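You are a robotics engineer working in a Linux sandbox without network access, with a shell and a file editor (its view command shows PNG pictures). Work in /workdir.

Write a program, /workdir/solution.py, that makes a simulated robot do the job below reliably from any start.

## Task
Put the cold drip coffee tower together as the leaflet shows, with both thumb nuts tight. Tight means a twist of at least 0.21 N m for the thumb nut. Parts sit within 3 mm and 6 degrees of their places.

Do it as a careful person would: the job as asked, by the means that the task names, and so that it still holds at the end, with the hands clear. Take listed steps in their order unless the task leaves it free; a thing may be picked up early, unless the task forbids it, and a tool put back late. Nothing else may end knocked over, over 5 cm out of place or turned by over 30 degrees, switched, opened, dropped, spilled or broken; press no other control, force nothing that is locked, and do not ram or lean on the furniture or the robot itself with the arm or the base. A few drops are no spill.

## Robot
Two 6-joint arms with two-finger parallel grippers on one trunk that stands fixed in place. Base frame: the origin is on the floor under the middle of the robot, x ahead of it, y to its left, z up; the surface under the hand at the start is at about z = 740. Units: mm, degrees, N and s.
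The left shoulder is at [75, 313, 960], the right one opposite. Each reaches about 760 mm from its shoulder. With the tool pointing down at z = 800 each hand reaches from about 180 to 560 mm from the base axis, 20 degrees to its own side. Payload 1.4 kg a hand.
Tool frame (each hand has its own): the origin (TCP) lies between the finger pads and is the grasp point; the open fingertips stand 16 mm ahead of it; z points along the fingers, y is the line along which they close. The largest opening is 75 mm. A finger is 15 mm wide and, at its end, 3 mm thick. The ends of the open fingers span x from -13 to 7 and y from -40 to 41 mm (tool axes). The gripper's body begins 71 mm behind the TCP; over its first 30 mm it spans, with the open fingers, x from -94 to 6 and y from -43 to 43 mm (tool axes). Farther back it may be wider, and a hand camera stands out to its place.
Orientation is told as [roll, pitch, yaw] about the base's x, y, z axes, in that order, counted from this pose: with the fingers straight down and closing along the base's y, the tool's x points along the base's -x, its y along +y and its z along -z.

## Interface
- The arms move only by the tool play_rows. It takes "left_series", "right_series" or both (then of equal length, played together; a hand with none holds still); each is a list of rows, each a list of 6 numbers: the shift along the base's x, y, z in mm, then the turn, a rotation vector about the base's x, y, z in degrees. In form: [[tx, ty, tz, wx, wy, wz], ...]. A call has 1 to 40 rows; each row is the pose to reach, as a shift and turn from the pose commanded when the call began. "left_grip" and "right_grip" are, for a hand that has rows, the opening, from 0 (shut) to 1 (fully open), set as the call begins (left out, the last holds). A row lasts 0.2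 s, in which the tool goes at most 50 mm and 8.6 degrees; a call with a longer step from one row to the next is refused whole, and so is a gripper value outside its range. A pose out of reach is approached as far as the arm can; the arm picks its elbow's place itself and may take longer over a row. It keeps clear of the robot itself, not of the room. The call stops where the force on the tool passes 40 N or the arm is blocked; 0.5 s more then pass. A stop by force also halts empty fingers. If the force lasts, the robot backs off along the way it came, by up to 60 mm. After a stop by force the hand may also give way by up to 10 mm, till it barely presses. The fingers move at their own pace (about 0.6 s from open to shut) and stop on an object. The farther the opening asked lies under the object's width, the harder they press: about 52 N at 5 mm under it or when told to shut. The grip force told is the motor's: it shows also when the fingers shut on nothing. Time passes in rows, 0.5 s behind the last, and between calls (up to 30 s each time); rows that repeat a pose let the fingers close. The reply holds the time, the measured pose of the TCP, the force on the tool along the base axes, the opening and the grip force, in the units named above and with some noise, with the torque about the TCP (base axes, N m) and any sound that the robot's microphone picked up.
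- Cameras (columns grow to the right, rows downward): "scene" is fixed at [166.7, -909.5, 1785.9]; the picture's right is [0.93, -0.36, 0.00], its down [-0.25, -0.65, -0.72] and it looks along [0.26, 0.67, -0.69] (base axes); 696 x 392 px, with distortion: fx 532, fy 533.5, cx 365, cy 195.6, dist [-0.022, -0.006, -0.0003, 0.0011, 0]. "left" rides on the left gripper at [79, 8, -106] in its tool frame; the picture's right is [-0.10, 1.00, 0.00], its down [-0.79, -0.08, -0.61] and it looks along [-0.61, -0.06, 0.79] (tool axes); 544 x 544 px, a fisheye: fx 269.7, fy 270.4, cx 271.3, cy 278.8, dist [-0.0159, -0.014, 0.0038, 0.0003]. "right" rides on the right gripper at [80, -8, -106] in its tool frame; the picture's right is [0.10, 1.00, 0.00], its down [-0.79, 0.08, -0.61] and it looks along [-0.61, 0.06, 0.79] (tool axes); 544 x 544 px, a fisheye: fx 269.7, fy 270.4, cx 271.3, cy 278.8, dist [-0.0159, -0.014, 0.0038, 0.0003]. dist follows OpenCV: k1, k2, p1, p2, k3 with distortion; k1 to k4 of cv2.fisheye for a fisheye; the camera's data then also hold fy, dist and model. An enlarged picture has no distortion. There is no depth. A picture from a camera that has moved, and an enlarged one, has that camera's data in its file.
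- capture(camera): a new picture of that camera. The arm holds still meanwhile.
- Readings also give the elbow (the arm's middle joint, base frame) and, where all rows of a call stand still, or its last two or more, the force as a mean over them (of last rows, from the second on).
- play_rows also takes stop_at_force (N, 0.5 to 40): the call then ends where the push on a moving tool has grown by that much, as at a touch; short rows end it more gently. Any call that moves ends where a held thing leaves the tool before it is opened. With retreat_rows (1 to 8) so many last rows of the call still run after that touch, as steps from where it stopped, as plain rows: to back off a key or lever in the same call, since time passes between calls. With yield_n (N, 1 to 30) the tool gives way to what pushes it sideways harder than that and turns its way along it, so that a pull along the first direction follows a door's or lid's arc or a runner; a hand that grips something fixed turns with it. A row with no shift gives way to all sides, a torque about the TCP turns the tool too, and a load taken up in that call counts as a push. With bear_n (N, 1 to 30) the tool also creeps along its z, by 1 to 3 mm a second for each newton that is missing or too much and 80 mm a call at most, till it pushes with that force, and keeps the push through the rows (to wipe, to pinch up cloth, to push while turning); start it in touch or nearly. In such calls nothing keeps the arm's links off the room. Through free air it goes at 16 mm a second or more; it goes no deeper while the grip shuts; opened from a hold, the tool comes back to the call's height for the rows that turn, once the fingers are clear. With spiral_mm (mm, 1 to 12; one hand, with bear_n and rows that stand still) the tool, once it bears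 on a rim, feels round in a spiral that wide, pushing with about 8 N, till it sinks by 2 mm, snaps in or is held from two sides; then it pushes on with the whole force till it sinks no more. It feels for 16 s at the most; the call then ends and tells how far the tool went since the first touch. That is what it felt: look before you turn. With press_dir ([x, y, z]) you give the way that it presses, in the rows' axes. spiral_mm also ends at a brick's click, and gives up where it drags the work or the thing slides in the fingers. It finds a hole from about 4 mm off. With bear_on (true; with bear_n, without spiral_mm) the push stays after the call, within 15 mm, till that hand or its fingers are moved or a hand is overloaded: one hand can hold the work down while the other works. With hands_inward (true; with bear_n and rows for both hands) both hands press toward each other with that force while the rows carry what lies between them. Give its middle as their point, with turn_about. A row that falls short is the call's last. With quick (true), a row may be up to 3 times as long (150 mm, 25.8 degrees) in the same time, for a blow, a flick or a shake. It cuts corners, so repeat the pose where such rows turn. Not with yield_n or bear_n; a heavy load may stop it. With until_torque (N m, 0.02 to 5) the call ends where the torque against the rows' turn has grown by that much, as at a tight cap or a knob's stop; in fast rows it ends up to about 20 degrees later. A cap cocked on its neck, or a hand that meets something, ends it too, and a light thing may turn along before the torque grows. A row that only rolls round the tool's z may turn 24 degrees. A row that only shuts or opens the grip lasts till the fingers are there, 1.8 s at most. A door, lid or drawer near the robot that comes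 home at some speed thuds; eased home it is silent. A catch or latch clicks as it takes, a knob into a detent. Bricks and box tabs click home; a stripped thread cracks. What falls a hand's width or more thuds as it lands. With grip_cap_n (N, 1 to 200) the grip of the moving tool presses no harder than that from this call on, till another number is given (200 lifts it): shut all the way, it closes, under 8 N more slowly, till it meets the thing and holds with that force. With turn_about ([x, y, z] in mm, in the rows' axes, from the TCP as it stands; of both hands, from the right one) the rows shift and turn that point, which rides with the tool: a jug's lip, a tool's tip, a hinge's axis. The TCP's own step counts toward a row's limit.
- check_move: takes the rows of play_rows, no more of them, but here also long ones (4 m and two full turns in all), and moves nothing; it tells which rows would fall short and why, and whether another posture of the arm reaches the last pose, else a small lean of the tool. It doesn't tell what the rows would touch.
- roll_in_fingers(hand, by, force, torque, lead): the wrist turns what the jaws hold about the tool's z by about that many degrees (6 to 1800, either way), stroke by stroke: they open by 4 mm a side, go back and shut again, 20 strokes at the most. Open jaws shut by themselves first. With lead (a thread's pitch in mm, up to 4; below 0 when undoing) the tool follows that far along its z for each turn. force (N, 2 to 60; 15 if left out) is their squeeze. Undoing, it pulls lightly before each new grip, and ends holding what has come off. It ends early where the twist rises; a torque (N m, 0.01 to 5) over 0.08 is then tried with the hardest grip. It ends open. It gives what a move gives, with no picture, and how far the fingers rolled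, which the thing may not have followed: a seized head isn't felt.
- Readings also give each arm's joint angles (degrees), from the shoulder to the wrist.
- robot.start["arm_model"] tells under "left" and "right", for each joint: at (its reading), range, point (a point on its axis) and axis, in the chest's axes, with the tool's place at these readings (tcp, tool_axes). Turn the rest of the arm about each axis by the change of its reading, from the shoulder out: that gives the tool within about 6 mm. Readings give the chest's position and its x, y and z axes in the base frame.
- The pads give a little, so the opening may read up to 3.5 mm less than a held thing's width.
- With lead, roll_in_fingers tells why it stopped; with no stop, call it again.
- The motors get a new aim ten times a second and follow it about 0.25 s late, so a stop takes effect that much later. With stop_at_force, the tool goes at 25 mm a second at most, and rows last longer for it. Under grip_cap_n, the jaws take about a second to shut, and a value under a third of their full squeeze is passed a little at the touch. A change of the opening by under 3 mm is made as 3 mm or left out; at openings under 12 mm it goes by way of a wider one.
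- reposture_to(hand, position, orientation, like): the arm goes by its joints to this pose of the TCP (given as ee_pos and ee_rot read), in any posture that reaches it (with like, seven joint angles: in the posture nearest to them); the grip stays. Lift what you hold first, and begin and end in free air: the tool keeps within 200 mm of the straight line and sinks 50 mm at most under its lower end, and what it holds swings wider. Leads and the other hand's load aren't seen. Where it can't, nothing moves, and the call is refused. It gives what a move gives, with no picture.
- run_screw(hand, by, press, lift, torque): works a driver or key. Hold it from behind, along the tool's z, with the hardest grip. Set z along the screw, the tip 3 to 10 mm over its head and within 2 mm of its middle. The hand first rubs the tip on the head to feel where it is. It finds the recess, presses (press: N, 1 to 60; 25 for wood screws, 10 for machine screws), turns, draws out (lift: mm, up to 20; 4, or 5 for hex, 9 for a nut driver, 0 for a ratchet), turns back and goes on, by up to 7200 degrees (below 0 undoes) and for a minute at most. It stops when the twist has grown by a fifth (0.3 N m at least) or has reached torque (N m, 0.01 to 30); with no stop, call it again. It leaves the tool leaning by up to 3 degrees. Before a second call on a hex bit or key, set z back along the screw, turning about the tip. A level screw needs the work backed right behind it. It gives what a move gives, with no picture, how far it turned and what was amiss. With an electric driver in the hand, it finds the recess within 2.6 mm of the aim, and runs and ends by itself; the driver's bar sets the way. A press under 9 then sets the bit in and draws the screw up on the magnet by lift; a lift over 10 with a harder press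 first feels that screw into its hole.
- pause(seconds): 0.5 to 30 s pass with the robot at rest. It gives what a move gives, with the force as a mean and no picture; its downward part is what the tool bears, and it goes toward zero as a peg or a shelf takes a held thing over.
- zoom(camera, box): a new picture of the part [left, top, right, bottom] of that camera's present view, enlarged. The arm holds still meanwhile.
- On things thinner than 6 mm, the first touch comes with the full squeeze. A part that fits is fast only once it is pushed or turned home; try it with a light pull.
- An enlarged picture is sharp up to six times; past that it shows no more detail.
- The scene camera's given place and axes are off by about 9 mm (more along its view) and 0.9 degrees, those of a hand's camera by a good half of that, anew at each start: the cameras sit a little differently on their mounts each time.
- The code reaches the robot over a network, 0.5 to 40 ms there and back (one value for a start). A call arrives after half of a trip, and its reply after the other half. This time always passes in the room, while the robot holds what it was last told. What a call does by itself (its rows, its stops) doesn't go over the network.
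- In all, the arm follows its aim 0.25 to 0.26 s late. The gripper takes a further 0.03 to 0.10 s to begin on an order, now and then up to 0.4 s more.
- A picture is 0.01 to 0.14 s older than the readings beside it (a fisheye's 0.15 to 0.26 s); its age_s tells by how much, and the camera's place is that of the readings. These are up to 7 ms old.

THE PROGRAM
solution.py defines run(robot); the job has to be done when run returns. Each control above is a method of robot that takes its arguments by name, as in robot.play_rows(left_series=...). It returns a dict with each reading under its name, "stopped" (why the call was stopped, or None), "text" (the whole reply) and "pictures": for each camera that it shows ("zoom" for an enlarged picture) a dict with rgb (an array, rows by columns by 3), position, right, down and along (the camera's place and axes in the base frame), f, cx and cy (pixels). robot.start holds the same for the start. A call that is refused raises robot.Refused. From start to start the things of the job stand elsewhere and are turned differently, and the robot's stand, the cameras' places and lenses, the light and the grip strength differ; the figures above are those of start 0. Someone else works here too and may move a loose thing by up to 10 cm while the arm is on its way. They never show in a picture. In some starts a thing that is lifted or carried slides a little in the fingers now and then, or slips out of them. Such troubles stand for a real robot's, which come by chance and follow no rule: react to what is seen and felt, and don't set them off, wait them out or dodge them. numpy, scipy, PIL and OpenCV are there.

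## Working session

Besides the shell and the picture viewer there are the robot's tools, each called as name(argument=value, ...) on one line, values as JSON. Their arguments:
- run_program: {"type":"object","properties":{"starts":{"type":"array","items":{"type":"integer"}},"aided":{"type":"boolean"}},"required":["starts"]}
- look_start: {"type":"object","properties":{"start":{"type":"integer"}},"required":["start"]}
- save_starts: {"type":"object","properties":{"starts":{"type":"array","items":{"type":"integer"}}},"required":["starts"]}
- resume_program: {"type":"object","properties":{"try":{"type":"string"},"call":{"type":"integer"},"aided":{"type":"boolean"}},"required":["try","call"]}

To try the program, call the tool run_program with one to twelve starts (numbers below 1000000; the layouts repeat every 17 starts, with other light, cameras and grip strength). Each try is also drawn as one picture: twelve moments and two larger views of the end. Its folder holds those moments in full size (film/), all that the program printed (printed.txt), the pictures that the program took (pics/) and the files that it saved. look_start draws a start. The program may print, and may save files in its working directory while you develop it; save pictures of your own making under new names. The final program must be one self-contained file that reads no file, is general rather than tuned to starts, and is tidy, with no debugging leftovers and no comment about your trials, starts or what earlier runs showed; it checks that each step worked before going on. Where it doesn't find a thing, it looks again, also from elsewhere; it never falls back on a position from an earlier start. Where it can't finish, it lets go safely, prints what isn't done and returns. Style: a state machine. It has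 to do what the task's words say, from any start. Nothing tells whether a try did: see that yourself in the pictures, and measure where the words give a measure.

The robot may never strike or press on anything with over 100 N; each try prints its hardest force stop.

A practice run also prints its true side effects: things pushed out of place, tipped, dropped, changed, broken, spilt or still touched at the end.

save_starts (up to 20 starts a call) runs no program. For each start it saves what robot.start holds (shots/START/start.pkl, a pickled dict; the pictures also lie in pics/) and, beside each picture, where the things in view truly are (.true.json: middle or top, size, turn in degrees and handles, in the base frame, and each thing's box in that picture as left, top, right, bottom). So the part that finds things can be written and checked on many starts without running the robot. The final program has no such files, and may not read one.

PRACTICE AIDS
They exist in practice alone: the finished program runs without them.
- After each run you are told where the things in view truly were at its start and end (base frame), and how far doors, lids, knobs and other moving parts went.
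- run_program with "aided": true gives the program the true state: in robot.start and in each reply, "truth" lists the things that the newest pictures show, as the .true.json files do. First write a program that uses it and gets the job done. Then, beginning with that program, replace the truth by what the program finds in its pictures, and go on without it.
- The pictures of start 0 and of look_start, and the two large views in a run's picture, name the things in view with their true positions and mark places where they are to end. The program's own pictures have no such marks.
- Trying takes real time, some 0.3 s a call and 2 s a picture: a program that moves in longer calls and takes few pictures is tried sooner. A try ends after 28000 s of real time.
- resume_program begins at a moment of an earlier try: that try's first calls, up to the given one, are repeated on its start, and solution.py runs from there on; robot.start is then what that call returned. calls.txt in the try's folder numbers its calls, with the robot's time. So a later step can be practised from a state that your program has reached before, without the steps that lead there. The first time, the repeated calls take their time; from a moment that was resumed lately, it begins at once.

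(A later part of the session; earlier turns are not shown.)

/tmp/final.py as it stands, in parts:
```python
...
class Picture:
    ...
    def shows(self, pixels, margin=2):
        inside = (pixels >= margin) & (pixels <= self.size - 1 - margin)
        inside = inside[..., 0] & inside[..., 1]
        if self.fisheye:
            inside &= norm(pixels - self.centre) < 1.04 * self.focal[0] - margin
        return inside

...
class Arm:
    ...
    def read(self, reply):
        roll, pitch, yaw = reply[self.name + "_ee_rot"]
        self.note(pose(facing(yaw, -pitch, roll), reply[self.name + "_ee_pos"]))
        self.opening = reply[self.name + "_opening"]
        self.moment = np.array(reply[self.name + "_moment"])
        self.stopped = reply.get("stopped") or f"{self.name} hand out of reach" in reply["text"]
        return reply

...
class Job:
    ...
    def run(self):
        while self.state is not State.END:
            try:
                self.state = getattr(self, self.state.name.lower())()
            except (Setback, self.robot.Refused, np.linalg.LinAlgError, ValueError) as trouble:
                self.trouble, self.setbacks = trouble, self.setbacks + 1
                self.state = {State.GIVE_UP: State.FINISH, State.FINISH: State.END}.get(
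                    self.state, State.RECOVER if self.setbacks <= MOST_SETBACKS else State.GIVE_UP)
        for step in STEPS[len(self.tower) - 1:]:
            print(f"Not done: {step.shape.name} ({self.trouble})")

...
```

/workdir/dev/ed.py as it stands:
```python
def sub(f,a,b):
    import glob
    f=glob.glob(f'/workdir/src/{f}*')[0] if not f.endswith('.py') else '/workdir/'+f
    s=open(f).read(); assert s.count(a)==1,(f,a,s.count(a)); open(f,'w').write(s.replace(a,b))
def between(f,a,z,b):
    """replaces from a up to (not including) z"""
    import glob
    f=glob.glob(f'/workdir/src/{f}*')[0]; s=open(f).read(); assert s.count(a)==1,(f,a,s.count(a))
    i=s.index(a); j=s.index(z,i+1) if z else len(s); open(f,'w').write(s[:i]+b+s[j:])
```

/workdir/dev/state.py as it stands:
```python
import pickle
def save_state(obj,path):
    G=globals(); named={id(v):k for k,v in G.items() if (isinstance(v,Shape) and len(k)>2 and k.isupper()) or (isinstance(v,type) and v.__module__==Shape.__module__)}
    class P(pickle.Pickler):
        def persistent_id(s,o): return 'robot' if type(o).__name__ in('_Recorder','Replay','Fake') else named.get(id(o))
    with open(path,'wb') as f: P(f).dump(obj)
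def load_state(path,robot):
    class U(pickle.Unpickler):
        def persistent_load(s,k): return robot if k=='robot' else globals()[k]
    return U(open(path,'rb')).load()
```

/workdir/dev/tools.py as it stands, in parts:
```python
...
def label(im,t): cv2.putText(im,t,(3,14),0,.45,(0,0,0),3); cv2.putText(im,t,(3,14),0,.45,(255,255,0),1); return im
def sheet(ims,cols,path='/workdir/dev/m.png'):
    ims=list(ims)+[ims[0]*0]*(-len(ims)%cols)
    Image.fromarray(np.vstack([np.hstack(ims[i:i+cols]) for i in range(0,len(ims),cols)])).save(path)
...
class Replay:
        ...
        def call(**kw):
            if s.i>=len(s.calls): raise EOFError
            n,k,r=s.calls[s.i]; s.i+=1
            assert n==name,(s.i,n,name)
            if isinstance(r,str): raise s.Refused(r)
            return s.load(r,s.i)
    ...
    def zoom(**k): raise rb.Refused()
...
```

```bash
cd /workdir && python3 dev/final.py && sed -n 1,60p solution.py && grep -n "print(\|open(\|import \|pickle\|log(\|# dev\|checkpoint\|traceback\|truth\|sleep" solution.py; echo; grep -n "#" solution.py | grep -v "# -----" | cut -c1-170 | sed 's/  */ /g'
```

```text
undefined set()
never used set() set() set() set()
3037 lines; 0 over 110
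"""Puts the cold drip coffee tower together as its leaflet shows."""
from collections import namedtuple
from copy import copy
from enum import Enum, auto
from functools import lru_cache
from itertools import combinations, product
from operator import itemgetter

import cv2
import numpy as np
from scipy.spatial import ConvexHull
from scipy.spatial.transform import Rotation

cv2.setNumThreads(1)
first = itemgetter(0)


# ----------------------------------------------------------------------------------------------
# Rigid motions. Lengths are mm, angles degrees, poses 4 x 4 matrices (or stacks of them).
# ----------------------------------------------------------------------------------------------

EX, EY, UP = np.eye(3)


def dot(a, b):
    return np.einsum("...i,...i->...", a, b)


def cross(a, b):
    a, b = np.asarray(a), np.asarray(b)
    return a[..., [1, 2, 0]] * b[..., [2, 0, 1]] - a[..., [2, 0, 1]] * b[..., [1, 2, 0]]


def norm(v):
    return np.sqrt(dot(v, v))


def unit(v):
    return v / np.maximum(norm(v), 1e-9)[..., None]


def turn(vector):
    """The rotation matrix of a rotation vector."""
    vector = np.radians(np.asarray(vector, float))
    return Rotation.from_rotvec(vector.reshape(-1, 3)).as_matrix().reshape(vector.shape + (3,))


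def turn_vector(matrix):
    flat = Rotation.from_matrix(matrix.reshape(-1, 3, 3)).as_rotvec()
    return np.degrees(flat).reshape(matrix.shape[:-1])


def turn_onto(a, b):
    """The shortest rotation that takes direction a to direction b."""
    axis = cross(a, b)
    angle = np.degrees(np.arctan2(norm(axis), dot(a, b)))
    axis = np.where(norm(axis)[..., None] > 1e-9, axis, cross(a, [0.6, 0.8, 1e-3]))
    return turn(unit(axis) * angle[..., None])


2:from collections import namedtuple
3:from copy import copy
4:from enum import Enum, auto
5:from functools import lru_cache
6:from itertools import combinations, product
7:from operator import itemgetter
9:import cv2
10:import numpy as np
11:from scipy.spatial import ConvexHull
12:from scipy.spatial.transform import Rotation
457:        level = np.log(self.blurred(0.8 * blur) + 25)
713:        self.tones = np.log((view.whole.blurred(0.7) + 6) / (table_white(view) + 6)) @ COLOUR_AXES
2565:    def turn_open(arm, tools, at, **options):
2571:        self.turn_open(arm, tools, at, lag=pushing(0))
2594:        self.turn_open(arm, tools, start, lag=pushing(0))
2688:            print(f"Not done: {step.shape.name} ({self.trouble})")

19:# Rigid motions. Lengths are mm, angles degrees, poses 4 x 4 matrices (or stacks of them).
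141:# The shapes of the things. Each has its origin in the middle of its underside.
342:# The hand, as convex pieces in the tool's axes.
406:# Cameras, and fitting shapes to the edges in their pictures.
655:# Finding things: colour tells where to try a shape, and its edges decide.
658:# Ranges of brightness, redness and yellowness, as logarithms and counted from the table's white.
670:COVER = {CARAFE: 0.45, CUP: 0.7} # how much less of their colour these show than other things
676:LEAST_MERIT = {CARAFE: 0.37, CUP: 0.48, SHELF: 0.6} # glass shows few edges; straight ones abound
930:# The arms. Their joints are: yaw, shoulder, elbow, wrist pitch, wrist lean and roll.
939:# What may be wrong in an arm's readings, and by about how much.
1016: self.claims = [] # poses that the hand is about to pass, for the other arm to keep clear of
1219:# What stands where, and ways for the arms that keep clear of it.
1224:BACK_OF_TABLE = 690.0 # the leaflet stands behind this, leaning back
1477:# Grips, and choosing one that suits both the place where a thing is and where it is to go.
1545:# The tilts at which a thing may be set down on its way, what that costs, and how it then rests.
1754:# Looking: keeps the room's things and the arms' errors up to date.
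1757:PLAIN_FIT = 0.45 # the quality below which a fit is not believed
1773: self.frame = BASE # the base with the sleeves and shelves that are on it
1774: self.pushed = 500.0 # how far the base may have been moved since it was last seen
2024:# Handling: taking a thing, lining it up over its place, and letting it down.
2039:SPREAD, SPREADING_FORCE = 35.0, 12.0 # with much more force, the tapered fingers climb out of a hole
2200: if inside: # down to what the shelf lies on: a shallow grip in the hole does not last
2239: except Setback: # a stop halts the fingers, too
2241: # The fingers obey late, so the cap on their force must stay until they have let go.
2351:# Sliding the base to where both arms can work on the top of the tower.
2502:# Screwing on the thumb nuts. The hand leans so far that its wrist stands over the rod.
2506:TIGHT = 0.31 # N m to turn a nut up to, beyond what the arm reads while it turns empty
2598: arm.slide(arm.tool, 0.3, lag=pushing(8)) # or else the light tower may turn along
2613:# The job, as a state machine.
2616:# The leaflet's order. A part sits at (+-x, 0, z) on the last one of its support's shape, and has
2617:# to be let down from `entry` over that place.
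2632:# Where a hand looks from: x, y, z, course and pitch.
2715: # Looking
2779: # Deciding
2838: # Moving things
2938: # Checking
2978: # Trouble, and the end
```

```bash
cd /workdir && cat src/75_base.py; python3 -m pyflakes solution.py 2>&1 | head
```

```text
# ----------------------------------------------------------------------------------------------
# Sliding the base to where both arms can work on the top of the tower.
# ----------------------------------------------------------------------------------------------

WORK_PLACE = np.array([320.0, 0.0, 90.0])
WORK_LEEWAY = np.array([18.0, 22.0, 9.0])
TRAIL = 132.0
PULL_HEIGHT, PULL_OPENING, PULL_COST = 85.0, 36.0, 0.6


def off_work_place(stations):
    """How far the base is from the work place; up to 1 is near enough."""
    off = stations - WORK_PLACE
    off[..., 2] = wrapped(off[..., 2], 180)
    return norm(off / WORK_LEEWAY)


def dragged(stations, rod, ends, count=12):
    """Where the base passes while one of its rods is pulled straight to the given places.

    A point near the other rod trails behind. Also tells how much of the way is a push.
    """
    way = hinge(stations[..., 2], 2)[..., :2, 0] * rod
    start = stations[..., :2] + ROD_X * way
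    step, passed, pushed = (ends - start) / count, [], 0.0
    for i in range(1, count + 1):
        pushed = pushed + np.maximum(-dot(step, way), 0)
        way = unit(way * TRAIL + step)
        passed.append(np.concatenate([start + i * step - ROD_X * way,
                                      heading(way * rod)[..., None]], -1))
    return np.stack(passed, -2), pushed


class BaseMover:
    def __init__(self, room, hands):
        self.room, self.hands = room, hands

    def lane(self):
        """Points around all that the base covers now, on its way and at the work place."""
        corners = grid([-1, 1], [-1, 1], [0])
        return np.vstack([apply(self.room.base.pose, corners * [110, 65, 0]),
                          apply(Calibration.on_table(WORK_PLACE), corners * [140, 95, 0])])

    def in_the_way(self):
        """The loose things on the bare table in the base's lane."""
        room, hull = self.room, ConvexHull(self.lane()[:, :2]).equations
        return [thing for thing in room.lying_about() for skin in [apply(thing.pose, thing.shape.skin)]
                if room.floor(thing.middle[None], -10)[0] == TABLE
                and (skin[:, :2] @ hull[:, :2].T + hull[:, 2]).max(1).min() < 0]

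    def room_gauge(self):
        """A function that tells how much free table is around the base at given stations."""
        room = self.room
        tower = [thing for thing in room.things if thing is room.base or thing.fitted]
        free = room.free_table(tower).reshape(len(MAP_X), len(MAP_Y))
        rim = np.array([p for p in grid(spaced(-100, 100, 25), spaced(-55, 55, 28), [0])
                        if abs(p[0]) == 100 or abs(p[1]) == 55])

        def gauge(stations):
            cells = (apply(Calibration.on_table(stations), rim)[..., :2] - [MAP_X[0], MAP_Y[0]]) / MAP_STEP
            i, j = np.moveaxis(np.clip(cells.round(), 0, np.array(free.shape) - 1).astype(int), -1, 0)
            return free[i, j].min(-1)

        return gauge

    @property
    def station(self):
        return np.r_[self.room.base.pose[:2, 3], heading(self.room.base.pose[:3, 0])]

    def misplacement(self):
        """Up to 1 is good enough. A base that is right at a board's edge may be resting on it."""
        return off_work_place(self.station) + 1.8 * (self.room_gauge()(self.station) < 1)

    def plans(self):
        """Plans of one or two pulls that are worth while, the best first.

        A pull is a rod and the stations that the base passes.
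        """
        gauge, here = self.room_gauge(), self.station
        growing = np.minimum(gauge(here) + 3 * np.arange(6), 20)

        def cost(passed, pushed, wanted):
            cramped = np.maximum(wanted - gauge(passed[..., 1::2, :]), 0)
            return PULL_COST + (cramped ** 2).sum(-1) / 150 + pushed / 60

        def left_over(stations):
            return off_work_place(stations) + np.maximum(16 - gauge(stations), 0) / 8

        firsts = grid(spaced(260, 420, 10), spaced(-264, 264, 12))
        seconds = firsts[(abs(abs(firsts) - [WORK_PLACE[0] - 10, ROD_X]) < [35, 40]).all(1)]
        found = []
        for rod in (1, -1):
            for end, passed, pushed in zip(firsts, *dragged(here, rod, firsts)):
                pull = rod, np.vstack([here, passed])
                spent = cost(passed, pushed, growing) + 1.5 * (abs(end[1]) > 160)
                then, pushed = dragged(passed[-1], -rod, seconds)
                rest = cost(then, pushed, 20) + left_over(then[:, -1])
                second = -rod, np.vstack([passed[-1], then[rest.argmin()]])
                found += [(spent + left_over(passed[-1]), [pull]), (spent + rest.min(), [pull, second])]
        return [plan for total, plan in sorted(found, key=first) if total < left_over(here)]

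    def hand_way(self, rod, stations):
        """The arm and the poses of a hand that leads the rod through these stations, or None."""
        places, here = Calibration.on_table(stations), self.room.base.pose
        points, best, way = apply(places, [ROD_X * rod, 0, PULL_HEIGHT]), np.inf, None
        for arm, (at_start, at_end) in product(self.room.arms, grid(*[[0, -20, 20, -40, 40]] * 2)):
            course = heading(points - arm.stand) + np.linspace(at_start, at_end, len(points))
            tools = drawn_back(pose(facing(course, 70), points), 3)
            joints = arm.solve(np.vstack([drawn_back(tools[[0, -1]], 26), tools[::2]]))
            cost = least = strain(joints).max()
            for row, place in zip(joints, np.vstack([places[[0, -1]], places[::2]])):
                if cost < best:
                    self.room.move_tower(place)
                    gap = Space(self.room, arm, PULL_OPENING, alone=True).gaps(row[None])[0]
                    cost = max(cost, least + 12 / min(gap, 10) if gap > 4 else np.inf)
            if cost < best:
                best, way = cost, (arm, tools)
        self.room.move_tower(here)
        return way

    def next_pull(self):
        return next((plan[0] for plan in self.plans()[:200]
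                     if all(self.hand_way(*pull) for pull in plan)), None)

    def pull(self, rod, stations):
        base, (arm, tools) = self.room.base, self.hand_way(rod, stations)
        log('pull', arm.name, rod, stations[0], stations[-1])
        hands, planned = self.hands, base.pose
        hands.park(arm.twin)
        hands.go(arm, drawn_back(tools[0], 30), PULL_OPENING)
        fit = hands.eyes.refit_near(View(arm), base, 8, 0.6)
        hands.eyes.lose_base()
        error = difference(fit.pose, planned, [ROD_X * rod, 0, PULL_HEIGHT])
        log('near', fit.quality, fit.in_sight, error)
        if fit.quality < PLAIN_FIT - 0.08:
            raise Setback("the base is not where it was")
        take = shift(*error[:2], 0) @ tools[0]
        arm.settle(drawn_back(take, 26), 3)
        arm.settle(take, 3, 1)
        arm.grip(0, grip_cap_n=25)
        log('gripped', arm.opening, difference(arm.tool, take))
        if arm.opening < 3:
            raise Setback("the fingers have missed the rod")
        arm.follow(arm.solve(tools[1:]), 0.25)
        log('pulled', difference(arm.tool, tools[-1]), arm.force)
        arm.slide(nudged(arm.tool, difference(tools[-1], arm.tool) * [1, 1, 0, 0, 0, 0]), 0.2)
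        log('pulled', difference(arm.tool, tools[-1]), arm.force, arm.opening)
        arm.slide(arm.tool, 0.3, lag=pushing(0))
        arm.grip(PULL_OPENING, grip_cap_n=200)
        self.room.move_tower(shift(*difference(arm.tool, tools[-1])[:2], 0)
                             @ Calibration.on_table(stations[-1]))
        log('expected', base.pose[:2, 3], heading(base.pose[:3, 0]))
        arm.slide(drawn_back(arm.tool, 26), 0.4)
        arm.slide(raised(arm.tool, 160), 0.7)
        hands.park(arm)
python3.13: No module named pyflakes
```

```bash
cd /workdir && python3 - <<'E'
exec(open('/workdir/dev/ed.py').read())
sub('90',"            except (Setback, self.robot.Refused, np.linalg.LinAlgError, ValueError) as trouble:\n","            except Exception as trouble:  # whatever it is, the hands must still be brought to safety\n")
sub('00','"""Puts the cold drip coffee tower together as its leaflet shows."""','''"""Puts the cold drip coffee tower together as its leaflet shows.

The hand cameras find the parts by fitting their shapes to the pictures. The base is slid to where
both arms reach its top. Each part is then taken, lined up under the eyes of both hands, let down and
checked on its seat; the thumb nuts are turned until the measured twist is enough. The state machine
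that runs all this is the class Job at the end of the file.
"""''')
E
python3 dev/final.py && python3 -c "
import importlib.util as u
s=u.spec_from_file_location('s','/workdir/solution.py'); m=u.module_from_spec(s); s.loader.exec_module(m); print(m.run)" && cp solution.py final_053.py && md5sum solution.py
```

```text
undefined set()
never used set() set() set() set()
3043 lines; 0 over 110
<function run at 0x7f5ad3f8f100>
70b3df1ab452e058c6386e0c59ea71c5  solution.py
```

run_program(starts=[1001,1002,1003,1004,1005,1006])

```text
start 1001: the program ran to its end; ended at 1566 s after 1614 calls; force stops 0; side effects: none; picture: runs/053_start1001/film.png
truly, at the start (base frame, mm): dripper base middle [411.0, 41.0, 853.0], turned 10.0 degrees; pillar sleeve middle [430.0, 343.0, 791.0], turned -88.0 degrees; pillar sleeve middle [426.0, -267.0, 791.0], turned -93.0 degrees; dripper shelf middle [647.0, 259.0, 754.0], turned 79.0 degrees; pillar sleeve middle [433.0, 273.0, 791.0], turned -88.0 degrees; pillar sleeve middle [430.0, -198.0, 791.0], turned -93.0 degrees; dripper shelf middle [532.0, 276.0, 754.0], turned -89.0 degrees; small carafe middle [502.0, -119.0, 781.0], turned -43.0 degrees; filter cup middle [657.0, -254.0, 776.0], turned 133.0 degrees; coffee sieve middle [569.0, -206.0, 772.0], turned -93.0 degrees; dripper tank middle [658.0, -120.0, 789.0], turned -119.0 degrees; knobbed lid middle [531.0, -289.0, 763.0], turned 50.0 degrees; thumb nut middle [376.0, 312.0, 748.0], turned 63.0 degrees; thumb nut middle [389.0, -105.0, 751.0], turned 107.0 degrees; dripper frame board middle [532.0, 276.0, 753.0], turned -88.0 degrees; dripper cup board middle [530.0, -203.0, 753.0], turned -93.0 degrees
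truly, at the end (base frame, mm): dripper base middle [332.0, 6.0, 853.0], turned -86.0 degrees; pillar sleeve middle [327.0, 78.0, 903.0], turned -152.0 degrees; pillar sleeve middle [337.0, -66.0, 903.0], turned -61.0 degrees; dripper shelf middle [332.0, 6.0, 952.0], turned 94.0 degrees; pillar sleeve middle [327.0, 78.0, 805.0], turned 148.0 degrees; pillar sleeve middle [337.0, -65.0, 805.0], turned 4.0 degrees; dripper shelf middle [332.0, 7.0, 854.0], turned -86.0 degrees; small carafe middle [332.0, 6.0, 795.0], turned -57.0 degrees; filter cup middle [333.0, 8.0, 866.0], turned 133.0 degrees; coffee sieve middle [333.0, 8.0, 888.0], turned -52.0 degrees; dripper tank middle [333.0, 6.0, 977.0], turned -92.0 degrees; knobbed lid middle [334.0, 6.0, 1025.0], turned 102.0 degrees; thumb nut middle [327.0, 78.0, 966.0], turned 175.0 degrees; thumb nut middle [337.0, -65.0, 966.0], turned -90.0 degrees; dripper frame board middle [531.0, 281.0, 753.0], turned -90.0 degrees; dripper cup board middle [529.0, -205.0, 753.0], turned -93.0 degrees

start 1002: the program ran to its end; ended at 1673 s after 1591 calls; force stops 0; side effects: none; picture: runs/053_start1002/film.png
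truly, at the start (base frame, mm): dripper base middle [430.0, 44.0, 853.0], turned -83.0 degrees; pillar sleeve middle [420.0, 350.0, 791.0], turned -90.0 degrees; pillar sleeve middle [420.0, -270.0, 791.0], turned -90.0 degrees; dripper shelf middle [626.0, 173.0, 754.0], turned -84.0 degrees; pillar sleeve middle [420.0, 280.0, 791.0], turned -90.0 degrees; pillar sleeve middle [420.0, -200.0, 791.0], turned -90.0 degrees; dripper shelf middle [496.0, 402.0, 753.0], turned -89.0 degrees; small carafe middle [490.0, -122.0, 781.0], turned 144.0 degrees; filter cup middle [696.0, -263.0, 767.0], turned -97.0 degrees; coffee sieve middle [440.0, -324.0, 769.0], turned 86.0 degrees; dripper tank middle [599.0, -165.0, 789.0], turned 21.0 degrees; knobbed lid middle [552.0, -265.0, 763.0], turned 4.0 degrees; thumb nut middle [449.0, 237.0, 756.0], turned -53.0 degrees; thumb nut middle [484.0, -196.0, 756.0], turned -105.0 degrees; dripper frame board middle [520.0, 280.0, 753.0], turned -90.0 degrees; dripper cup board middle [520.0, -200.0, 753.0], turned -90.0 degrees
truly, at the end (base frame, mm): dripper base middle [314.0, 7.0, 853.0], turned -91.0 degrees; pillar sleeve middle [316.0, 79.0, 903.0], turned -143.0 degrees; pillar sleeve middle [313.0, -65.0, 903.0], turned -59.0 degrees; dripper shelf middle [314.0, 7.0, 952.0], turned -91.0 degrees; pillar sleeve middle [316.0, 79.0, 805.0], turned 151.0 degrees; pillar sleeve middle [313.0, -65.0, 805.0], turned 10.0 degrees; dripper shelf middle [314.0, 7.0, 854.0], turned -91.0 degrees; small carafe middle [315.0, 7.0, 795.0], turned 116.0 degrees; filter cup middle [315.0, 7.0, 866.0], turned -138.0 degrees; coffee sieve middle [315.0, 7.0, 888.0], turned 169.0 degrees; dripper tank middle [315.0, 8.0,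 977.0], turned 55.0 degrees; knobbed lid middle [315.0, 8.0, 1025.0], turned 50.0 degrees; thumb nut middle [316.0, 79.0, 966.0], turned 68.0 degrees; thumb nut middle [313.0, -65.0, 966.0], turned 73.0 degrees; dripper frame board middle [520.0, 277.0, 753.0], turned -90.0 degrees; dripper cup board middle [520.0, -200.0, 753.0], turned -90.0 degrees

start 1003: the program ran to its end; ended at 1646 s after 1576 calls; force stops 0; side effects: none; picture: runs/053_start1003/film.png
truly, at the start (base frame, mm): dripper base middle [457.0, -9.0, 853.0], turned 156.0 degrees; pillar sleeve middle [468.0, 311.0, 791.0], turned -89.0 degrees; pillar sleeve middle [451.0, -326.0, 791.0], turned -88.0 degrees; dripper shelf middle [708.0, 332.0, 753.0], turned 107.0 degrees; pillar sleeve middle [469.0, 241.0, 791.0], turned -89.0 degrees; pillar sleeve middle [449.0, -256.0, 791.0], turned -88.0 degrees; dripper shelf middle [569.0, 243.0, 754.0], turned -90.0 degrees; small carafe middle [560.0, -350.0, 781.0], turned -39.0 degrees; filter cup middle [541.0, -180.0, 776.0], turned -85.0 degrees; coffee sieve middle [589.0, -251.0, 772.0], turned -88.0 degrees; dripper tank middle [665.0, -161.0, 789.0], turned -121.0 degrees; knobbed lid middle [506.0, -262.0, 763.0], turned 4.0 degrees; thumb nut middle [447.0, 177.0, 756.0], turned 152.0 degrees; thumb nut middle [650.0, -234.0, 756.0], turned -11.0 degrees; dripper cup board middle [549.0, -253.0, 753.0], turned -88.0 degrees
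truly, at the end (base frame, mm): dripper base middle [329.0, 10.0, 853.0], turned 92.0 degrees; pillar sleeve middle [327.0, 81.0, 903.0], turned -125.0 degrees; pillar sleeve middle [331.0, -62.0, 903.0], turned -38.0 degrees; dripper shelf middle [329.0, 9.0, 952.0], turned 92.0 degrees; pillar sleeve middle [327.0, 82.0, 805.0], turned 162.0 degrees; pillar sleeve middle [331.0, -62.0, 805.0], turned 14.0 degrees; dripper shelf middle [329.0, 10.0, 854.0], turned -88.0 degrees; small carafe middle [330.0, 10.0, 795.0], turned -28.0 degrees; filter cup middle [328.0, 11.0, 866.0], turned -100.0 degrees; coffee sieve middle [328.0, 9.0, 888.0], turned -54.0 degrees; dripper tank middle [330.0, 10.0, 977.0], turned -87.0 degrees; knobbed lid middle [331.0, 10.0, 1025.0], turned 48.0 degrees; thumb nut middle [327.0, 82.0, 966.0], turned 167.0 degrees; thumb nut middle [331.0, -62.0, 966.0], turned 109.0 degrees; dripper cup board middle [549.0, -253.0, 753.0], turned -88.0 degrees; dripper frame board middle [569.0, 243.0, 753.0], turned -89.0 degrees

start 1004: the program ran to its end; ended at 1570 s after 1554 calls; force stops 0; side effects: none; picture: runs/053_start1004/film.png
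truly, at the start (base frame, mm): dripper base middle [477.0, 40.0, 853.0], turned -44.0 degrees; pillar sleeve middle [470.0, 350.0, 791.0], turned -90.0 degrees; pillar sleeve middle [449.0, -272.0, 791.0], turned -94.0 degrees; dripper shelf middle [707.0, 300.0, 754.0], turned 84.0 degrees; pillar sleeve middle [470.0, 280.0, 791.0], turned -90.0 degrees; pillar sleeve middle [454.0, -202.0, 791.0], turned -94.0 degrees; dripper shelf middle [574.0, 310.0, 754.0], turned -113.0 degrees; small carafe middle [518.0, -188.0, 781.0], turned -162.0 degrees; filter cup middle [667.0, -235.0, 776.0], turned 94.0 degrees; coffee sieve middle [620.0, -321.0, 772.0], turned 103.0 degrees; dripper tank middle [627.0, -136.0, 789.0], turned 4.0 degrees; knobbed lid middle [537.0, -309.0, 763.0], turned 101.0 degrees; thumb nut middle [425.0, 281.0, 750.0], turned -115.0 degrees; thumb nut middle [432.0, -138.0, 756.0], turned -94.0 degrees; dripper frame board middle [570.0, 280.0, 753.0], turned -90.0 degrees; tea towel middle [152.0, -800.0, 880.0], its own corners [[-63.0, -642.0, 880.0], [-66.0, -942.0, 881.0], [357.0, -951.0, 880.0], [359.0, -651.0, 880.0]], 100% lying open
truly, at the end (base frame, mm): dripper base middle [317.0, -2.0, 853.0], turned -91.0 degrees; pillar sleeve middle [317.0, 70.0, 903.0], turned -143.0 degrees; pillar sleeve middle [316.0, -74.0, 903.0], turned -59.0 degrees; dripper shelf middle [316.0, -2.0, 952.0], turned 89.0 degrees; pillar sleeve middle [317.0, 69.0, 805.0], turned 165.0 degrees; pillar sleeve middle [315.0, -74.0, 805.0], turned 2.0 degrees; dripper shelf middle [316.0, -2.0, 854.0], turned -91.0 degrees; small carafe middle [317.0, -2.0, 795.0], turned -167.0 degrees; filter cup middle [316.0, -1.0, 866.0], turned 103.0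 degrees; coffee sieve middle [316.0, -2.0, 888.0], turned 142.0 degrees; dripper tank middle [317.0, -1.0, 977.0], turned 40.0 degrees; knobbed lid middle [317.0, -1.0, 1025.0], turned 156.0 degrees; thumb nut middle [318.0, 70.0, 966.0], turned -11.0 degrees; thumb nut middle [316.0, -74.0, 966.0], turned 36.0 degrees; dripper frame board middle [570.0, 280.0, 753.0], turned -90.0 degrees; dripper cup board middle [554.0, -210.0, 753.0], turned -94.0 degrees

start 1005: the program ran to its end; ended at 1731 s after 1642 calls; force stops 1, the hardest at 40 N; side effects: none; picture: runs/053_start1005/film.png
truly, at the start (base frame, mm): dripper base middle [476.0, -4.0, 853.0], turned 2.0 degrees; pillar sleeve middle [447.0, 330.0, 791.0], turned -86.0 degrees; pillar sleeve middle [468.0, -272.0, 791.0], turned -91.0 degrees; dripper shelf middle [664.0, 305.0, 754.0], turned -66.0 degrees; pillar sleeve middle [453.0, 260.0, 791.0], turned -86.0 degrees; pillar sleeve middle [470.0, -202.0, 791.0], turned -91.0 degrees; dripper shelf middle [537.0, 166.0, 754.0], turned 88.0 degrees; small carafe middle [531.0, -115.0, 781.0], turned -10.0 degrees; filter cup middle [746.0, -234.0, 766.0], turned -76.0 degrees; coffee sieve middle [429.0, -327.0, 769.0], turned -176.0 degrees; dripper tank middle [697.0, -131.0, 789.0], turned 62.0 degrees; knobbed lid middle [572.0, -225.0, 763.0], turned -99.0 degrees; thumb nut middle [516.0, 401.0, 748.0], turned 78.0 degrees; thumb nut middle [445.0, -152.0, 756.0], turned 7.0 degrees; dripper frame board middle [552.0, 267.0, 753.0], turned -86.0 degrees; tea towel middle [152.0, -800.0, 880.0], its own corners [[-63.0, -642.0, 880.0], [-66.0, -942.0, 881.0], [357.0, -951.0, 880.0], [359.0, -651.0, 880.0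]], 100% lying open
truly, at the end (base frame, mm): dripper base middle [319.0, 1.0, 853.0], turned -75.0 degrees; pillar sleeve middle [338.0, -69.0, 903.0], turned -127.0 degrees; pillar sleeve middle [300.0, 70.0, 805.0], turned -37.0 degrees; dripper shelf middle [319.0, 1.0, 952.0], turned -75.0 degrees; pillar sleeve middle [300.0, 70.0, 903.0], turned -108.0 degrees; pillar sleeve middle [338.0, -69.0, 805.0], turned -7.0 degrees; dripper shelf middle [318.0, 1.0, 854.0], turned 105.0 degrees; small carafe middle [318.0, 1.0, 795.0], turned -13.0 degrees; filter cup middle [317.0, 0.0, 866.0], turned -15.0 degrees; coffee sieve middle [318.0, -1.0, 888.0], turned -97.0 degrees; dripper tank middle [320.0, 1.0, 977.0], turned 89.0 degrees; knobbed lid middle [321.0, 1.0, 1025.0], turned -60.0 degrees; thumb nut middle [300.0, 70.0, 966.0], turned 118.0 degrees; thumb nut middle [338.0, -69.0, 966.0], turned 163.0 degrees; dripper frame board middle [552.0, 267.0, 753.0], turned -86.0 degrees; dripper cup board middle [570.0, -205.0, 753.0], turned -92.0 degrees

start 1006: the program ran to its end; ended at 1722 s after 1609 calls; force stops 0; side effects: none; picture: runs/053_start1006/film.png
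truly, at the start (base frame, mm): dripper base middle [489.0, -52.0, 853.0], turned -95.0 degrees; pillar sleeve middle [388.0, 255.0, 791.0], turned -90.0 degrees; pillar sleeve middle [430.0, -384.0, 791.0], turned -92.0 degrees; dripper shelf middle [609.0, 274.0, 754.0], turned 86.0 degrees; pillar sleeve middle [388.0, 185.0, 791.0], turned -90.0 degrees; pillar sleeve middle [432.0, -314.0, 791.0], turned -92.0 degrees; dripper shelf middle [488.0, 186.0, 754.0], turned -91.0 degrees; small carafe middle [524.0, -252.0, 781.0], turned -92.0 degrees; filter cup middle [634.0, -409.0, 776.0], turned -48.0 degrees; coffee sieve middle [572.0, -318.0, 772.0], turned -92.0 degrees; dripper tank middle [656.0, -264.0, 789.0], turned 23.0 degrees; knobbed lid middle [527.0, -397.0, 763.0], turned -158.0 degrees; thumb nut middle [605.0, 63.0, 753.0], turned 4.0 degrees; thumb nut middle [500.0, -316.0, 756.0], turned 23.0 degrees; dripper frame board middle [488.0, 186.0, 753.0], turned -90.0 degrees; dripper cup board middle [532.0, -317.0, 753.0], turned -92.0 degrees
truly, at the end (base frame, mm): dripper base middle [327.0, -37.0, 853.0], turned -103.0 degrees; pillar sleeve middle [343.0, 33.0, 903.0], turned -132.0 degrees; pillar sleeve middle [311.0, -107.0, 903.0], turned -45.0 degrees; dripper shelf middle [327.0, -37.0, 952.0], turned 77.0 degrees; pillar sleeve middle [343.0, 33.0, 805.0], turned 173.0 degrees; pillar sleeve middle [311.0, -107.0, 805.0], turned 10.0 degrees; dripper shelf middle [327.0, -37.0, 854.0], turned -103.0 degrees; small carafe middle [326.0, -37.0, 795.0], turned -113.0 degrees; filter cup middle [326.0, -37.0, 866.0], turned -38.0 degrees; coffee sieve middle [325.0, -38.0, 888.0], turned -64.0 degrees; dripper tank middle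 [328.0, -37.0, 977.0], turned 62.0 degrees; knobbed lid middle [329.0, -36.0, 1025.0], turned -100.0 degrees; thumb nut middle [343.0, 33.0, 966.0], turned 63.0 degrees; thumb nut middle [311.0, -107.0, 966.0], turned -159.0 degrees; dripper frame board middle [488.0, 186.0, 753.0], turned -90.0 degrees; dripper cup board middle [532.0, -317.0, 753.0], turned -91.0 degrees
```

```bash
cd /workdir && md5sum solution.py final_053.py && wc -c runs/053_*/printed.txt && ls runs/053_start1005 runs/053_start1005/film && head -5 runs/053_start1005/calls.txt && for d in runs/053_*; do echo "$d: $(grep -n pause $d/calls.txt | cut -d: -f2 | tr '\n' ';')"; done; awk '{print $4,$5,$6,$7,$8}' runs/053_start1005/calls.txt | sort | uniq -c
```

```text
70b3df1ab452e058c6386e0c59ea71c5  solution.py
70b3df1ab452e058c6386e0c59ea71c5  final_053.py
0 runs/053_start1001/printed.txt
0 runs/053_start1002/printed.txt
0 runs/053_start1003/printed.txt
0 runs/053_start1004/printed.txt
0 runs/053_start1005/printed.txt
0 runs/053_start1006/printed.txt
0 total
runs/053_start1005:
calls.txt
film
film.png
pics
printed.txt
solution.py

runs/053_start1005/film:
00_0s.png
01_66s.png
02_120s.png
03_170s.png
04_268s.png
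05_369s.png
06_611s.png
07_836s.png
08_1044s.png
09_1229s.png
10_1529s.png
11_1731s.png
1 0.0 s check_move
2 1.8 s play_rows
3 1.8 s check_move
4 3.5 s play_rows
5 3.5 s check_move
runs/053_start1001: 
runs/053_start1002: 
runs/053_start1003: 447 381.6 s pause;
runs/053_start1004: 
runs/053_start1005: 486 421.1 s pause;
runs/053_start1006: 
    163 capture    
     84 check_move    
      1 pause    
    714 play_rows    
    680 zoom    
```

View /workdir/runs/053_start1005/film.png

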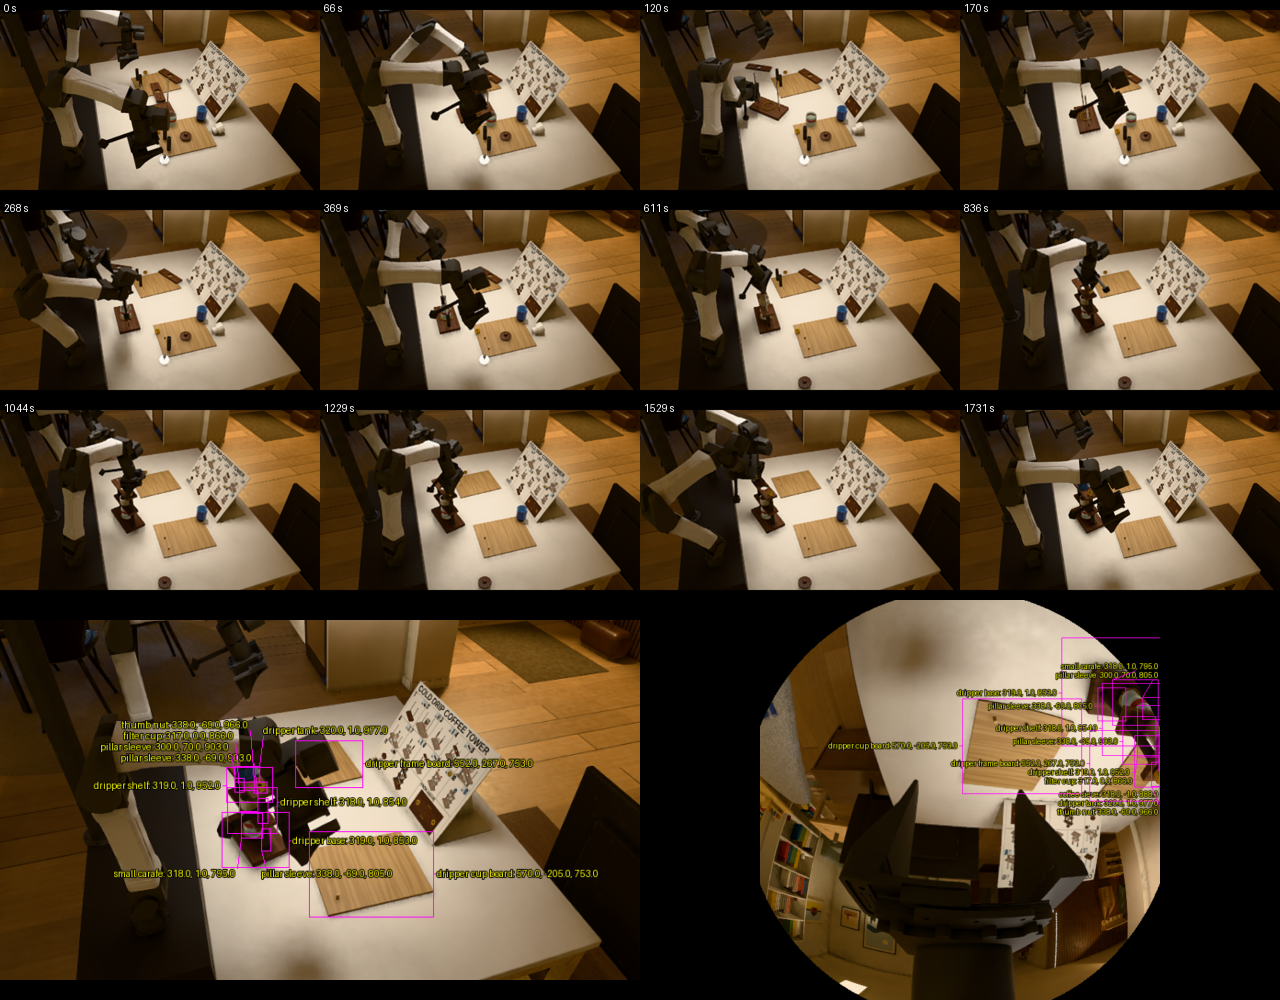

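```bash
cd /workdir && for s in "1005 425 520" "1003 425 480"; do set -- $s; echo "== $1"; sed -n "$2,$3p" runs/053_start$1/calls.txt | grep -v zoom | awk '{printf "%s:%s:%s ",$1,$2,substr($4,1,3)}'; echo; done; ls runs/053_start1005/pics | grep -v "zoom\|json" | awk -F_ '$1>=430 && $1<=530' | tr '\n' ' '; echo; ls runs/053_start1003/pics | grep -v "zoom\|json" | awk -F_ '$1>=420 && $1<=490' | tr '\n' ' '; ls dev/*.sh dev/x*.py | tr '\n' ' '; cat dev/mk.sh
```

```text
== 1005
425:381.5:pla 426:381.5:cap 430:381.7:cap 436:383.7:pla 437:384.6:pla 438:384.6:cap 442:384.8:cap 448:386.1:pla 449:386.1:cap 453:386.3:cap 459:387.9:pla 460:389.2:pla 461:390.2:pla 462:391.5:pla 463:393.0:pla 464:394.3:pla 465:395.8:pla 466:404.3:pla 467:405.6:pla 468:407.0:pla 469:408.9:pla 470:410.8:pla 471:412.9:pla 472:414.2:pla 473:415.1:pla 474:416.7:pla 475:418.2:pla 476:418.2:cap 480:418.4:cap 486:421.1:pau 487:421.3:che 488:427.4:pla 489:427.4:cap 494:427.5:che 495:429.3:pla 496:429.3:cap 501:429.4:che 502:431.1:pla 503:431.1:cap 508:451.1:che 509:452.3:pla 510:454.2:pla 511:454.2:cap 513:455.8:pla 514:457.3:pla 515:458.6:pla 516:460.6:pla 517:460.6:che 518:463.1:pla 519:463.1:cap 
== 1003
425:361.2:pla 426:364.2:pla 427:367.4:pla 428:368.9:pla 429:370.2:pla 430:371.4:pla 431:373.3:pla 432:373.4:cap 436:373.7:cap 442:375.2:che 443:376.5:pla 444:380.2:pla 445:380.3:cap 447:381.6:pau 448:381.6:che 449:383.6:pla 450:384.9:pla 451:385.0:cap 456:385.2:che 457:388.2:pla 458:388.2:cap 463:388.5:che 464:391.8:pla 465:391.9:cap 470:394.6:che 471:395.9:pla 472:398.1:pla 473:398.1:cap 475:400.1:pla 476:401.6:pla 477:402.6:pla 478:403.5:pla 479:404.9:pla 480:410.6:pla 
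432_right.png 441_left.png 460_right.png 464_left.png 472_right.png 476_left.png 483_right.png 487_left.png 512_right.png 516_left.png 525_right.png 
426_left.png 430_right.png 439_left.png 443_right.png 466_left.png 470_right.png 479_left.png 486_left.png dev/at.sh dev/log.sh dev/mk.sh dev/res.sh dev/sg.sh dev/sum.sh dev/ts.sh dev/x1.py dev/x10.py dev/x2.py dev/x3.py dev/x4.py dev/x5.py dev/x6.py dev/x7.py dev/x8.py dev/x9.py #!/bin/bash
# dev build: all modules + given files + recording wrapper
cd /workdir; (for f in src/*.py "$@"; do cat $f; echo; echo; done; cat dev/state.py dev/wrap.py) > solution.py; python3 -c "import ast;ast.parse(open('solution.py').read())"
```

```bash
cd /workdir && cat > dev/fp.py <<'E'
# fp.py run cols size call...: pictures of a final-build run (no calls.pkl) -> dev/m.png
import sys,os,cv2,numpy as np
d='/workdir/runs/'+sys.argv[1]; cols,size=int(sys.argv[2]),int(sys.argv[3])
calls=[int(l.split()[0]) for l in open(d+'/calls.txt') if l.split()[3] in('capture','zoom')]
files=[f for f in sorted(os.listdir(d+'/pics'),key=lambda f:int(f.split('_')[0])) if f.endswith('.png') and int(f.split('_')[0])>0]
print(len(calls),len(files)); m=dict(zip(calls,files)); ims=[]
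for n in map(int,sys.argv[4:]):
    im=cv2.imread(d+'/pics/'+m[n])[::-1,::-1]; s=size/max(im.shape[:2]); im=cv2.resize((255*(im/255.)**.8).astype(np.uint8),None,fx=s,fy=s,interpolation=cv2.INTER_AREA)[:size,:size]
    W=np.zeros((size,size,3),np.uint8); W[:im.shape[0],:im.shape[1]]=im; cv2.putText(W,f'{n} {m[n]}',(3,14),0,.45,(0,255,255),1); ims.append(W)
ims+=[0*ims[0]]*(-len(ims)%cols)
cv2.imwrite('/workdir/dev/m.png',np.vstack([np.hstack(ims[i:i+cols]) for i in range(0,len(ims),cols)]))
E
python3 dev/fp.py 053_start1005 3 420 449 453 458 476 480 489
```

```text
843 843
```

View /workdir/dev/m.png

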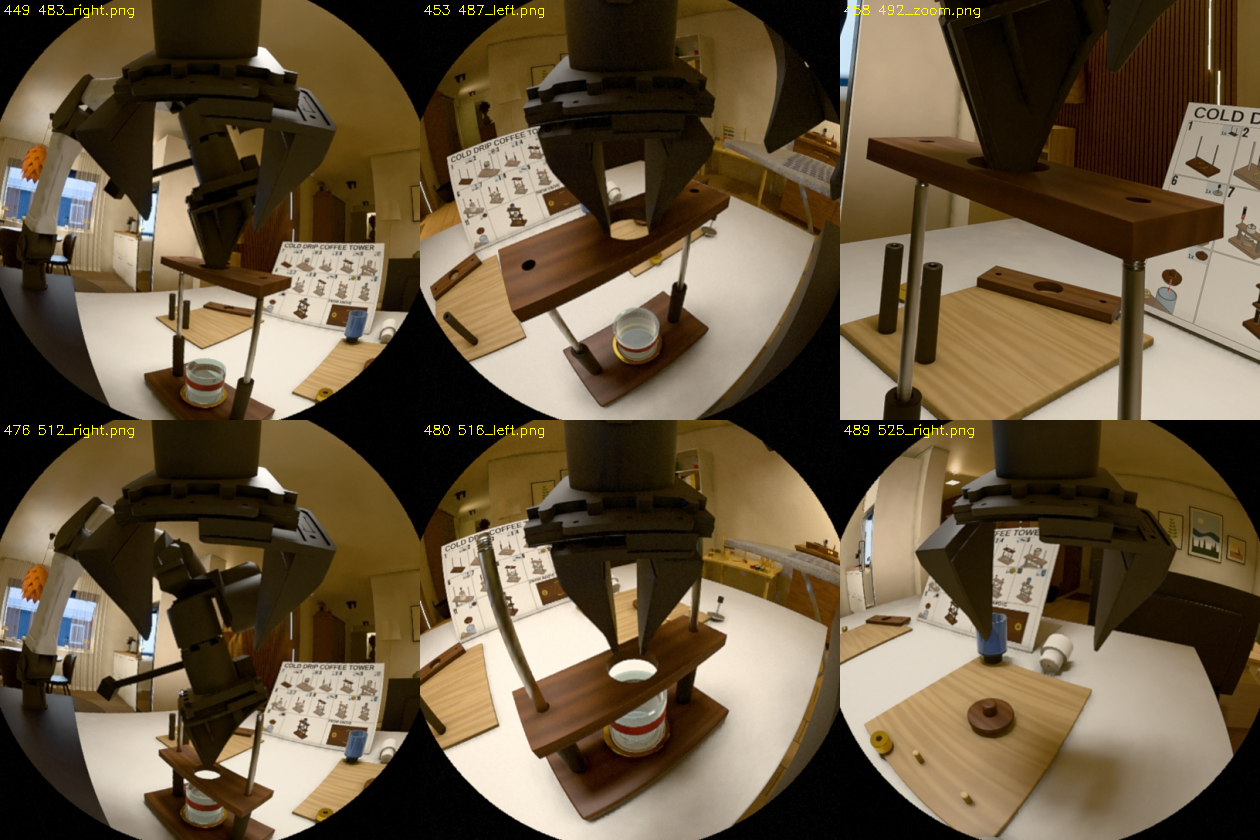

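```bash
cd /workdir && python3 - <<'E'
L=[l.split() for l in open('runs/053_start1005/calls.txt')]
t=0;run=[];out=[]
for n,tt,_,k in L:
    d=float(tt)-t;t=float(tt)
    if k=='play_rows': run.append((int(n),d))
    elif k in('capture',):
        if len(run)>4: out.append(f'{run[0][0]}-{run[-1][0]} @{t:.0f}: '+' '.join(f'{d:.1f}' for _,d in run))
        run=[]
print('\n'.join(out))
E
```

```text
124-130 @80: 1.8 1.5 1.3 5.7 1.9 3.7
133-148 @104: 1.7 0.9 0.9 0.9 1.0 1.7 0.9 1.5 1.5 3.1 2.7 1.3 1.1 4.1
153-168 @131: 1.3 1.5 2.4 4.7 1.7 1.7 1.1 1.6 2.5 3.7 1.1 0.9 0.9 2.4
190-205 @175: 1.4 1.5 2.3 3.9 0.9 1.4 1.1 1.8 2.7 3.7 1.3 1.0 0.9 2.3
224-229 @198: 1.7 1.7 1.6 2.0 2.7
248-252 @211: 1.6 0.9 0.9 0.9 0.9
263-270 @221: 1.3 0.9 1.3 1.6 0.9 0.9 1.1 1.7
281-286 @239: 5.4 1.6 1.5 1.3 7.0
289-297 @254: 1.8 1.7 0.9 1.1 2.1 3.3 4.2
322-337 @287: 1.0 0.9 1.5 1.3 1.4 1.4 1.3 1.5 2.7 2.9 2.9 3.1 1.4 0.9 1.1 2.1
352-361 @311: 1.7 1.7 1.1 2.2 3.3 3.5 4.0
380-395 @340: 1.0 1.3 1.3 1.3 1.0 1.3 1.5 1.5 2.5 2.5 2.8 2.7 1.3 1.3 1.1 1.7
411-425 @382: 1.8 1.5 1.3 5.7 1.9 1.5 1.6 1.5 4.7 1.1 4.7 5.5
459-475 @418: 1.3 1.3 1.0 1.3 1.5 1.3 1.5 8.5 1.3 1.4 1.9 1.9 2.1 1.3 0.9 1.6 1.5
513-518 @463: 1.5 1.5 1.3 2.0 2.5
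521-533 @497: 1.9 0.9 0.9 1.0 0.9 1.9 1.5 1.1 1.5 18.2 3.1 1.1
536-543 @511: 1.7 2.3 1.0 0.9 1.6 1.9 4.3
546-558 @534: 2.1 1.9 1.5 1.2 1.9 2.2 3.3 1.3 1.7 4.3 0.9
561-566 @545: 1.8 1.9 1.1 1.9 4.1
587-591 @556: 1.5 1.0 0.9 0.9 0.9
604-614 @571: 1.0 0.9 1.3 1.3 1.5 1.3 1.6 1.3 0.9 1.1 1.7
631-637 @590: 1.8 1.5 0.9 1.1 1.9 3.1
702-713 @621: 1.4 0.9 1.3 1.3 1.3 1.3 1.6 1.5 0.9 0.9 1.5 1.5
729-742 @653: 1.9 1.9 0.9 1.0 1.1 2.1 1.5 2.9 1.3 2.9 4.9
753-757 @659: 1.9 0.9 0.9 0.9 0.9
768-781 @679: 1.0 0.9 0.9 1.3 1.0 1.3 1.3 1.5 2.3 2.5 1.3 1.0 1.1 1.9
796-806 @705: 2.0 1.9 0.9 1.1 2.3 3.0 3.7 5.3
816-820 @710: 1.6 0.9 1.0 0.9 0.9
841-857 @745: 1.4 1.4 1.3 1.3 1.5 8.5 1.3 0.9 1.4 1.3 1.5 2.3 2.5 0.9 0.9 1.2 1.7
874-882 @772: 1.8 1.5 1.3 5.7 1.9 4.1 2.2
905-920 @805: 0.9 0.9 1.0 1.5 1.5 1.5 1.7 8.6 1.5 1.3 1.3 0.7 0.9 1.5 1.1 3.0
942-953 @833: 1.5 1.5 1.1 1.9 1.6 2.9 1.5 4.5 3.3
964-968 @839: 1.7 0.9 1.0 0.9 0.9
990-1000 @866: 1.6 1.3 1.3 1.5 3.7 3.7 3.8 3.7 1.7 1.5 1.1
1010-1030 @940: 1.6 1.5 5.1 1.4 1.0 2.1 13.3 0.9 1.1 4.9 1.0 2.1 12.5 0.9 1.1 4.9 2.1 13.8 0.9 1.1
1041-1055 @1004: 5.0 2.1 11.7 1.3 1.3 4.9 2.2 12.1 0.9 1.1 4.9 2.1 11.0 0.9 1.1
1066-1080 @1066: 4.9 2.1 10.9 1.0 1.1 4.9 2.1 12.5 0.9 1.2 4.9 2.3 10.5 0.9 1.1
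1091-1110 @1135: 5.0 0.9 2.1 11.7 0.9 1.1 5.0 0.9 0.9 2.1 12.1 0.9 1.2 4.9 0.9 0.9 2.3 13.3 0.9 1.2
1121-1138 @1196: 4.9 0.9 2.4 12.1 0.9 1.1 4.9 0.9 1.0 2.3 12.5 0.9 1.1 4.9 2.2 4.8 0.9 1.1
1149-1185 @1234: 1.5 0.9 0.9 1.0 0.9 0.9 0.9 0.9 0.9 1.0 0.9 0.9 0.9 1.7 0.9 1.7 1.3 0.9 0.9 0.9 0.9 0.9 1.0 0.9 0.9 0.9 0.9 0.9 1.0 0.9 0.9 0.9 0.9 0.9 0.9 1.6 1.1
1202-1212 @1260: 1.7 1.6 1.1 1.9 2.5 1.2 3.7 3.9
1247-1251 @1271: 1.0 1.0 0.9 0.9 0.9
1262-1272 @1296: 1.3 0.9 1.3 1.5 3.8 3.9 3.7 3.7 1.7 1.5 1.1
1283-1301 @1369: 5.5 0.9 2.1 13.4 0.9 1.1 5.5 0.9 2.5 13.4 0.9 1.1 5.3 0.9 1.0 2.1 12.1 1.3 1.1
1312-1327 @1440: 5.6 0.9 1.9 14.1 0.9 1.1 5.3 2.1 14.2 0.9 1.1 5.3 2.1 12.1 1.0 1.1
1338-1352 @1507: 5.3 2.3 12.6 0.9 1.1 5.3 2.1 10.5 1.0 1.1 5.3 2.3 14.9 0.9 1.2
1363-1377 @1572: 5.3 2.1 14.2 0.9 1.1 5.3 2.1 11.7 1.4 1.1 5.3 1.9 9.3 0.9 1.1
1388-1392 @1587: 5.3 2.1 5.6 0.9 1.1
1403-1438 @1624: 1.3 0.9 0.9 1.0 0.9 1.0 0.9 0.9 0.9 0.9 0.9 1.0 0.9 1.7 0.9 1.1 1.3 0.9 1.0 0.9 0.9 0.9 0.9 0.9 1.0 0.9 0.9 0.9 0.9 0.9 0.9 1.0 0.9 0.9 1.5 1.1
1454-1465 @1654: 1.7 2.5 0.9 1.7 1.9 2.7 1.1 3.7 4.1
1506-1516 @1675: 1.3 1.3 1.3 1.3 1.3 1.4 1.5 1.5 0.9 1.1 1.9
1533-1538 @1694: 1.7 1.6 1.1 2.1 4.3
1619-1626 @1719: 0.9 1.3 0.9 1.5 1.4 0.9 1.1 1.5
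```

```bash
cd /workdir && cat > solution.py <<'E'
def show(tag,r):
    print(tag,r['t'],r['left_ee_pos'],r['left_ee_rot'],'F',r['left_force'],'M',r['left_moment'],'op',r['left_opening'],'gf',r['left_gripper_force'],r.get('stopped'))
def run(robot):
    show('start',robot.start); Z=[[0]*6]
    robot.capture(camera='left'); robot.zoom(camera='left',box=[200,200,350,350]); robot.capture(camera='right')
    show('release',robot.play_rows(left_series=Z*2,left_grip=13/75))
    robot.zoom(camera='left',box=[200,200,350,350]); robot.capture(camera='right')
    show('again',robot.play_rows(left_series=Z*2,left_grip=13/75))
    robot.zoom(camera='left',box=[200,200,350,350])
    show('up',robot.play_rows(left_series=[[0,0,5*i,0,0,0] for i in range(1,7)]))
    robot.zoom(camera='left',box=[200,200,350,350]); robot.capture(camera='right')
E
```

```text
(no output)
```

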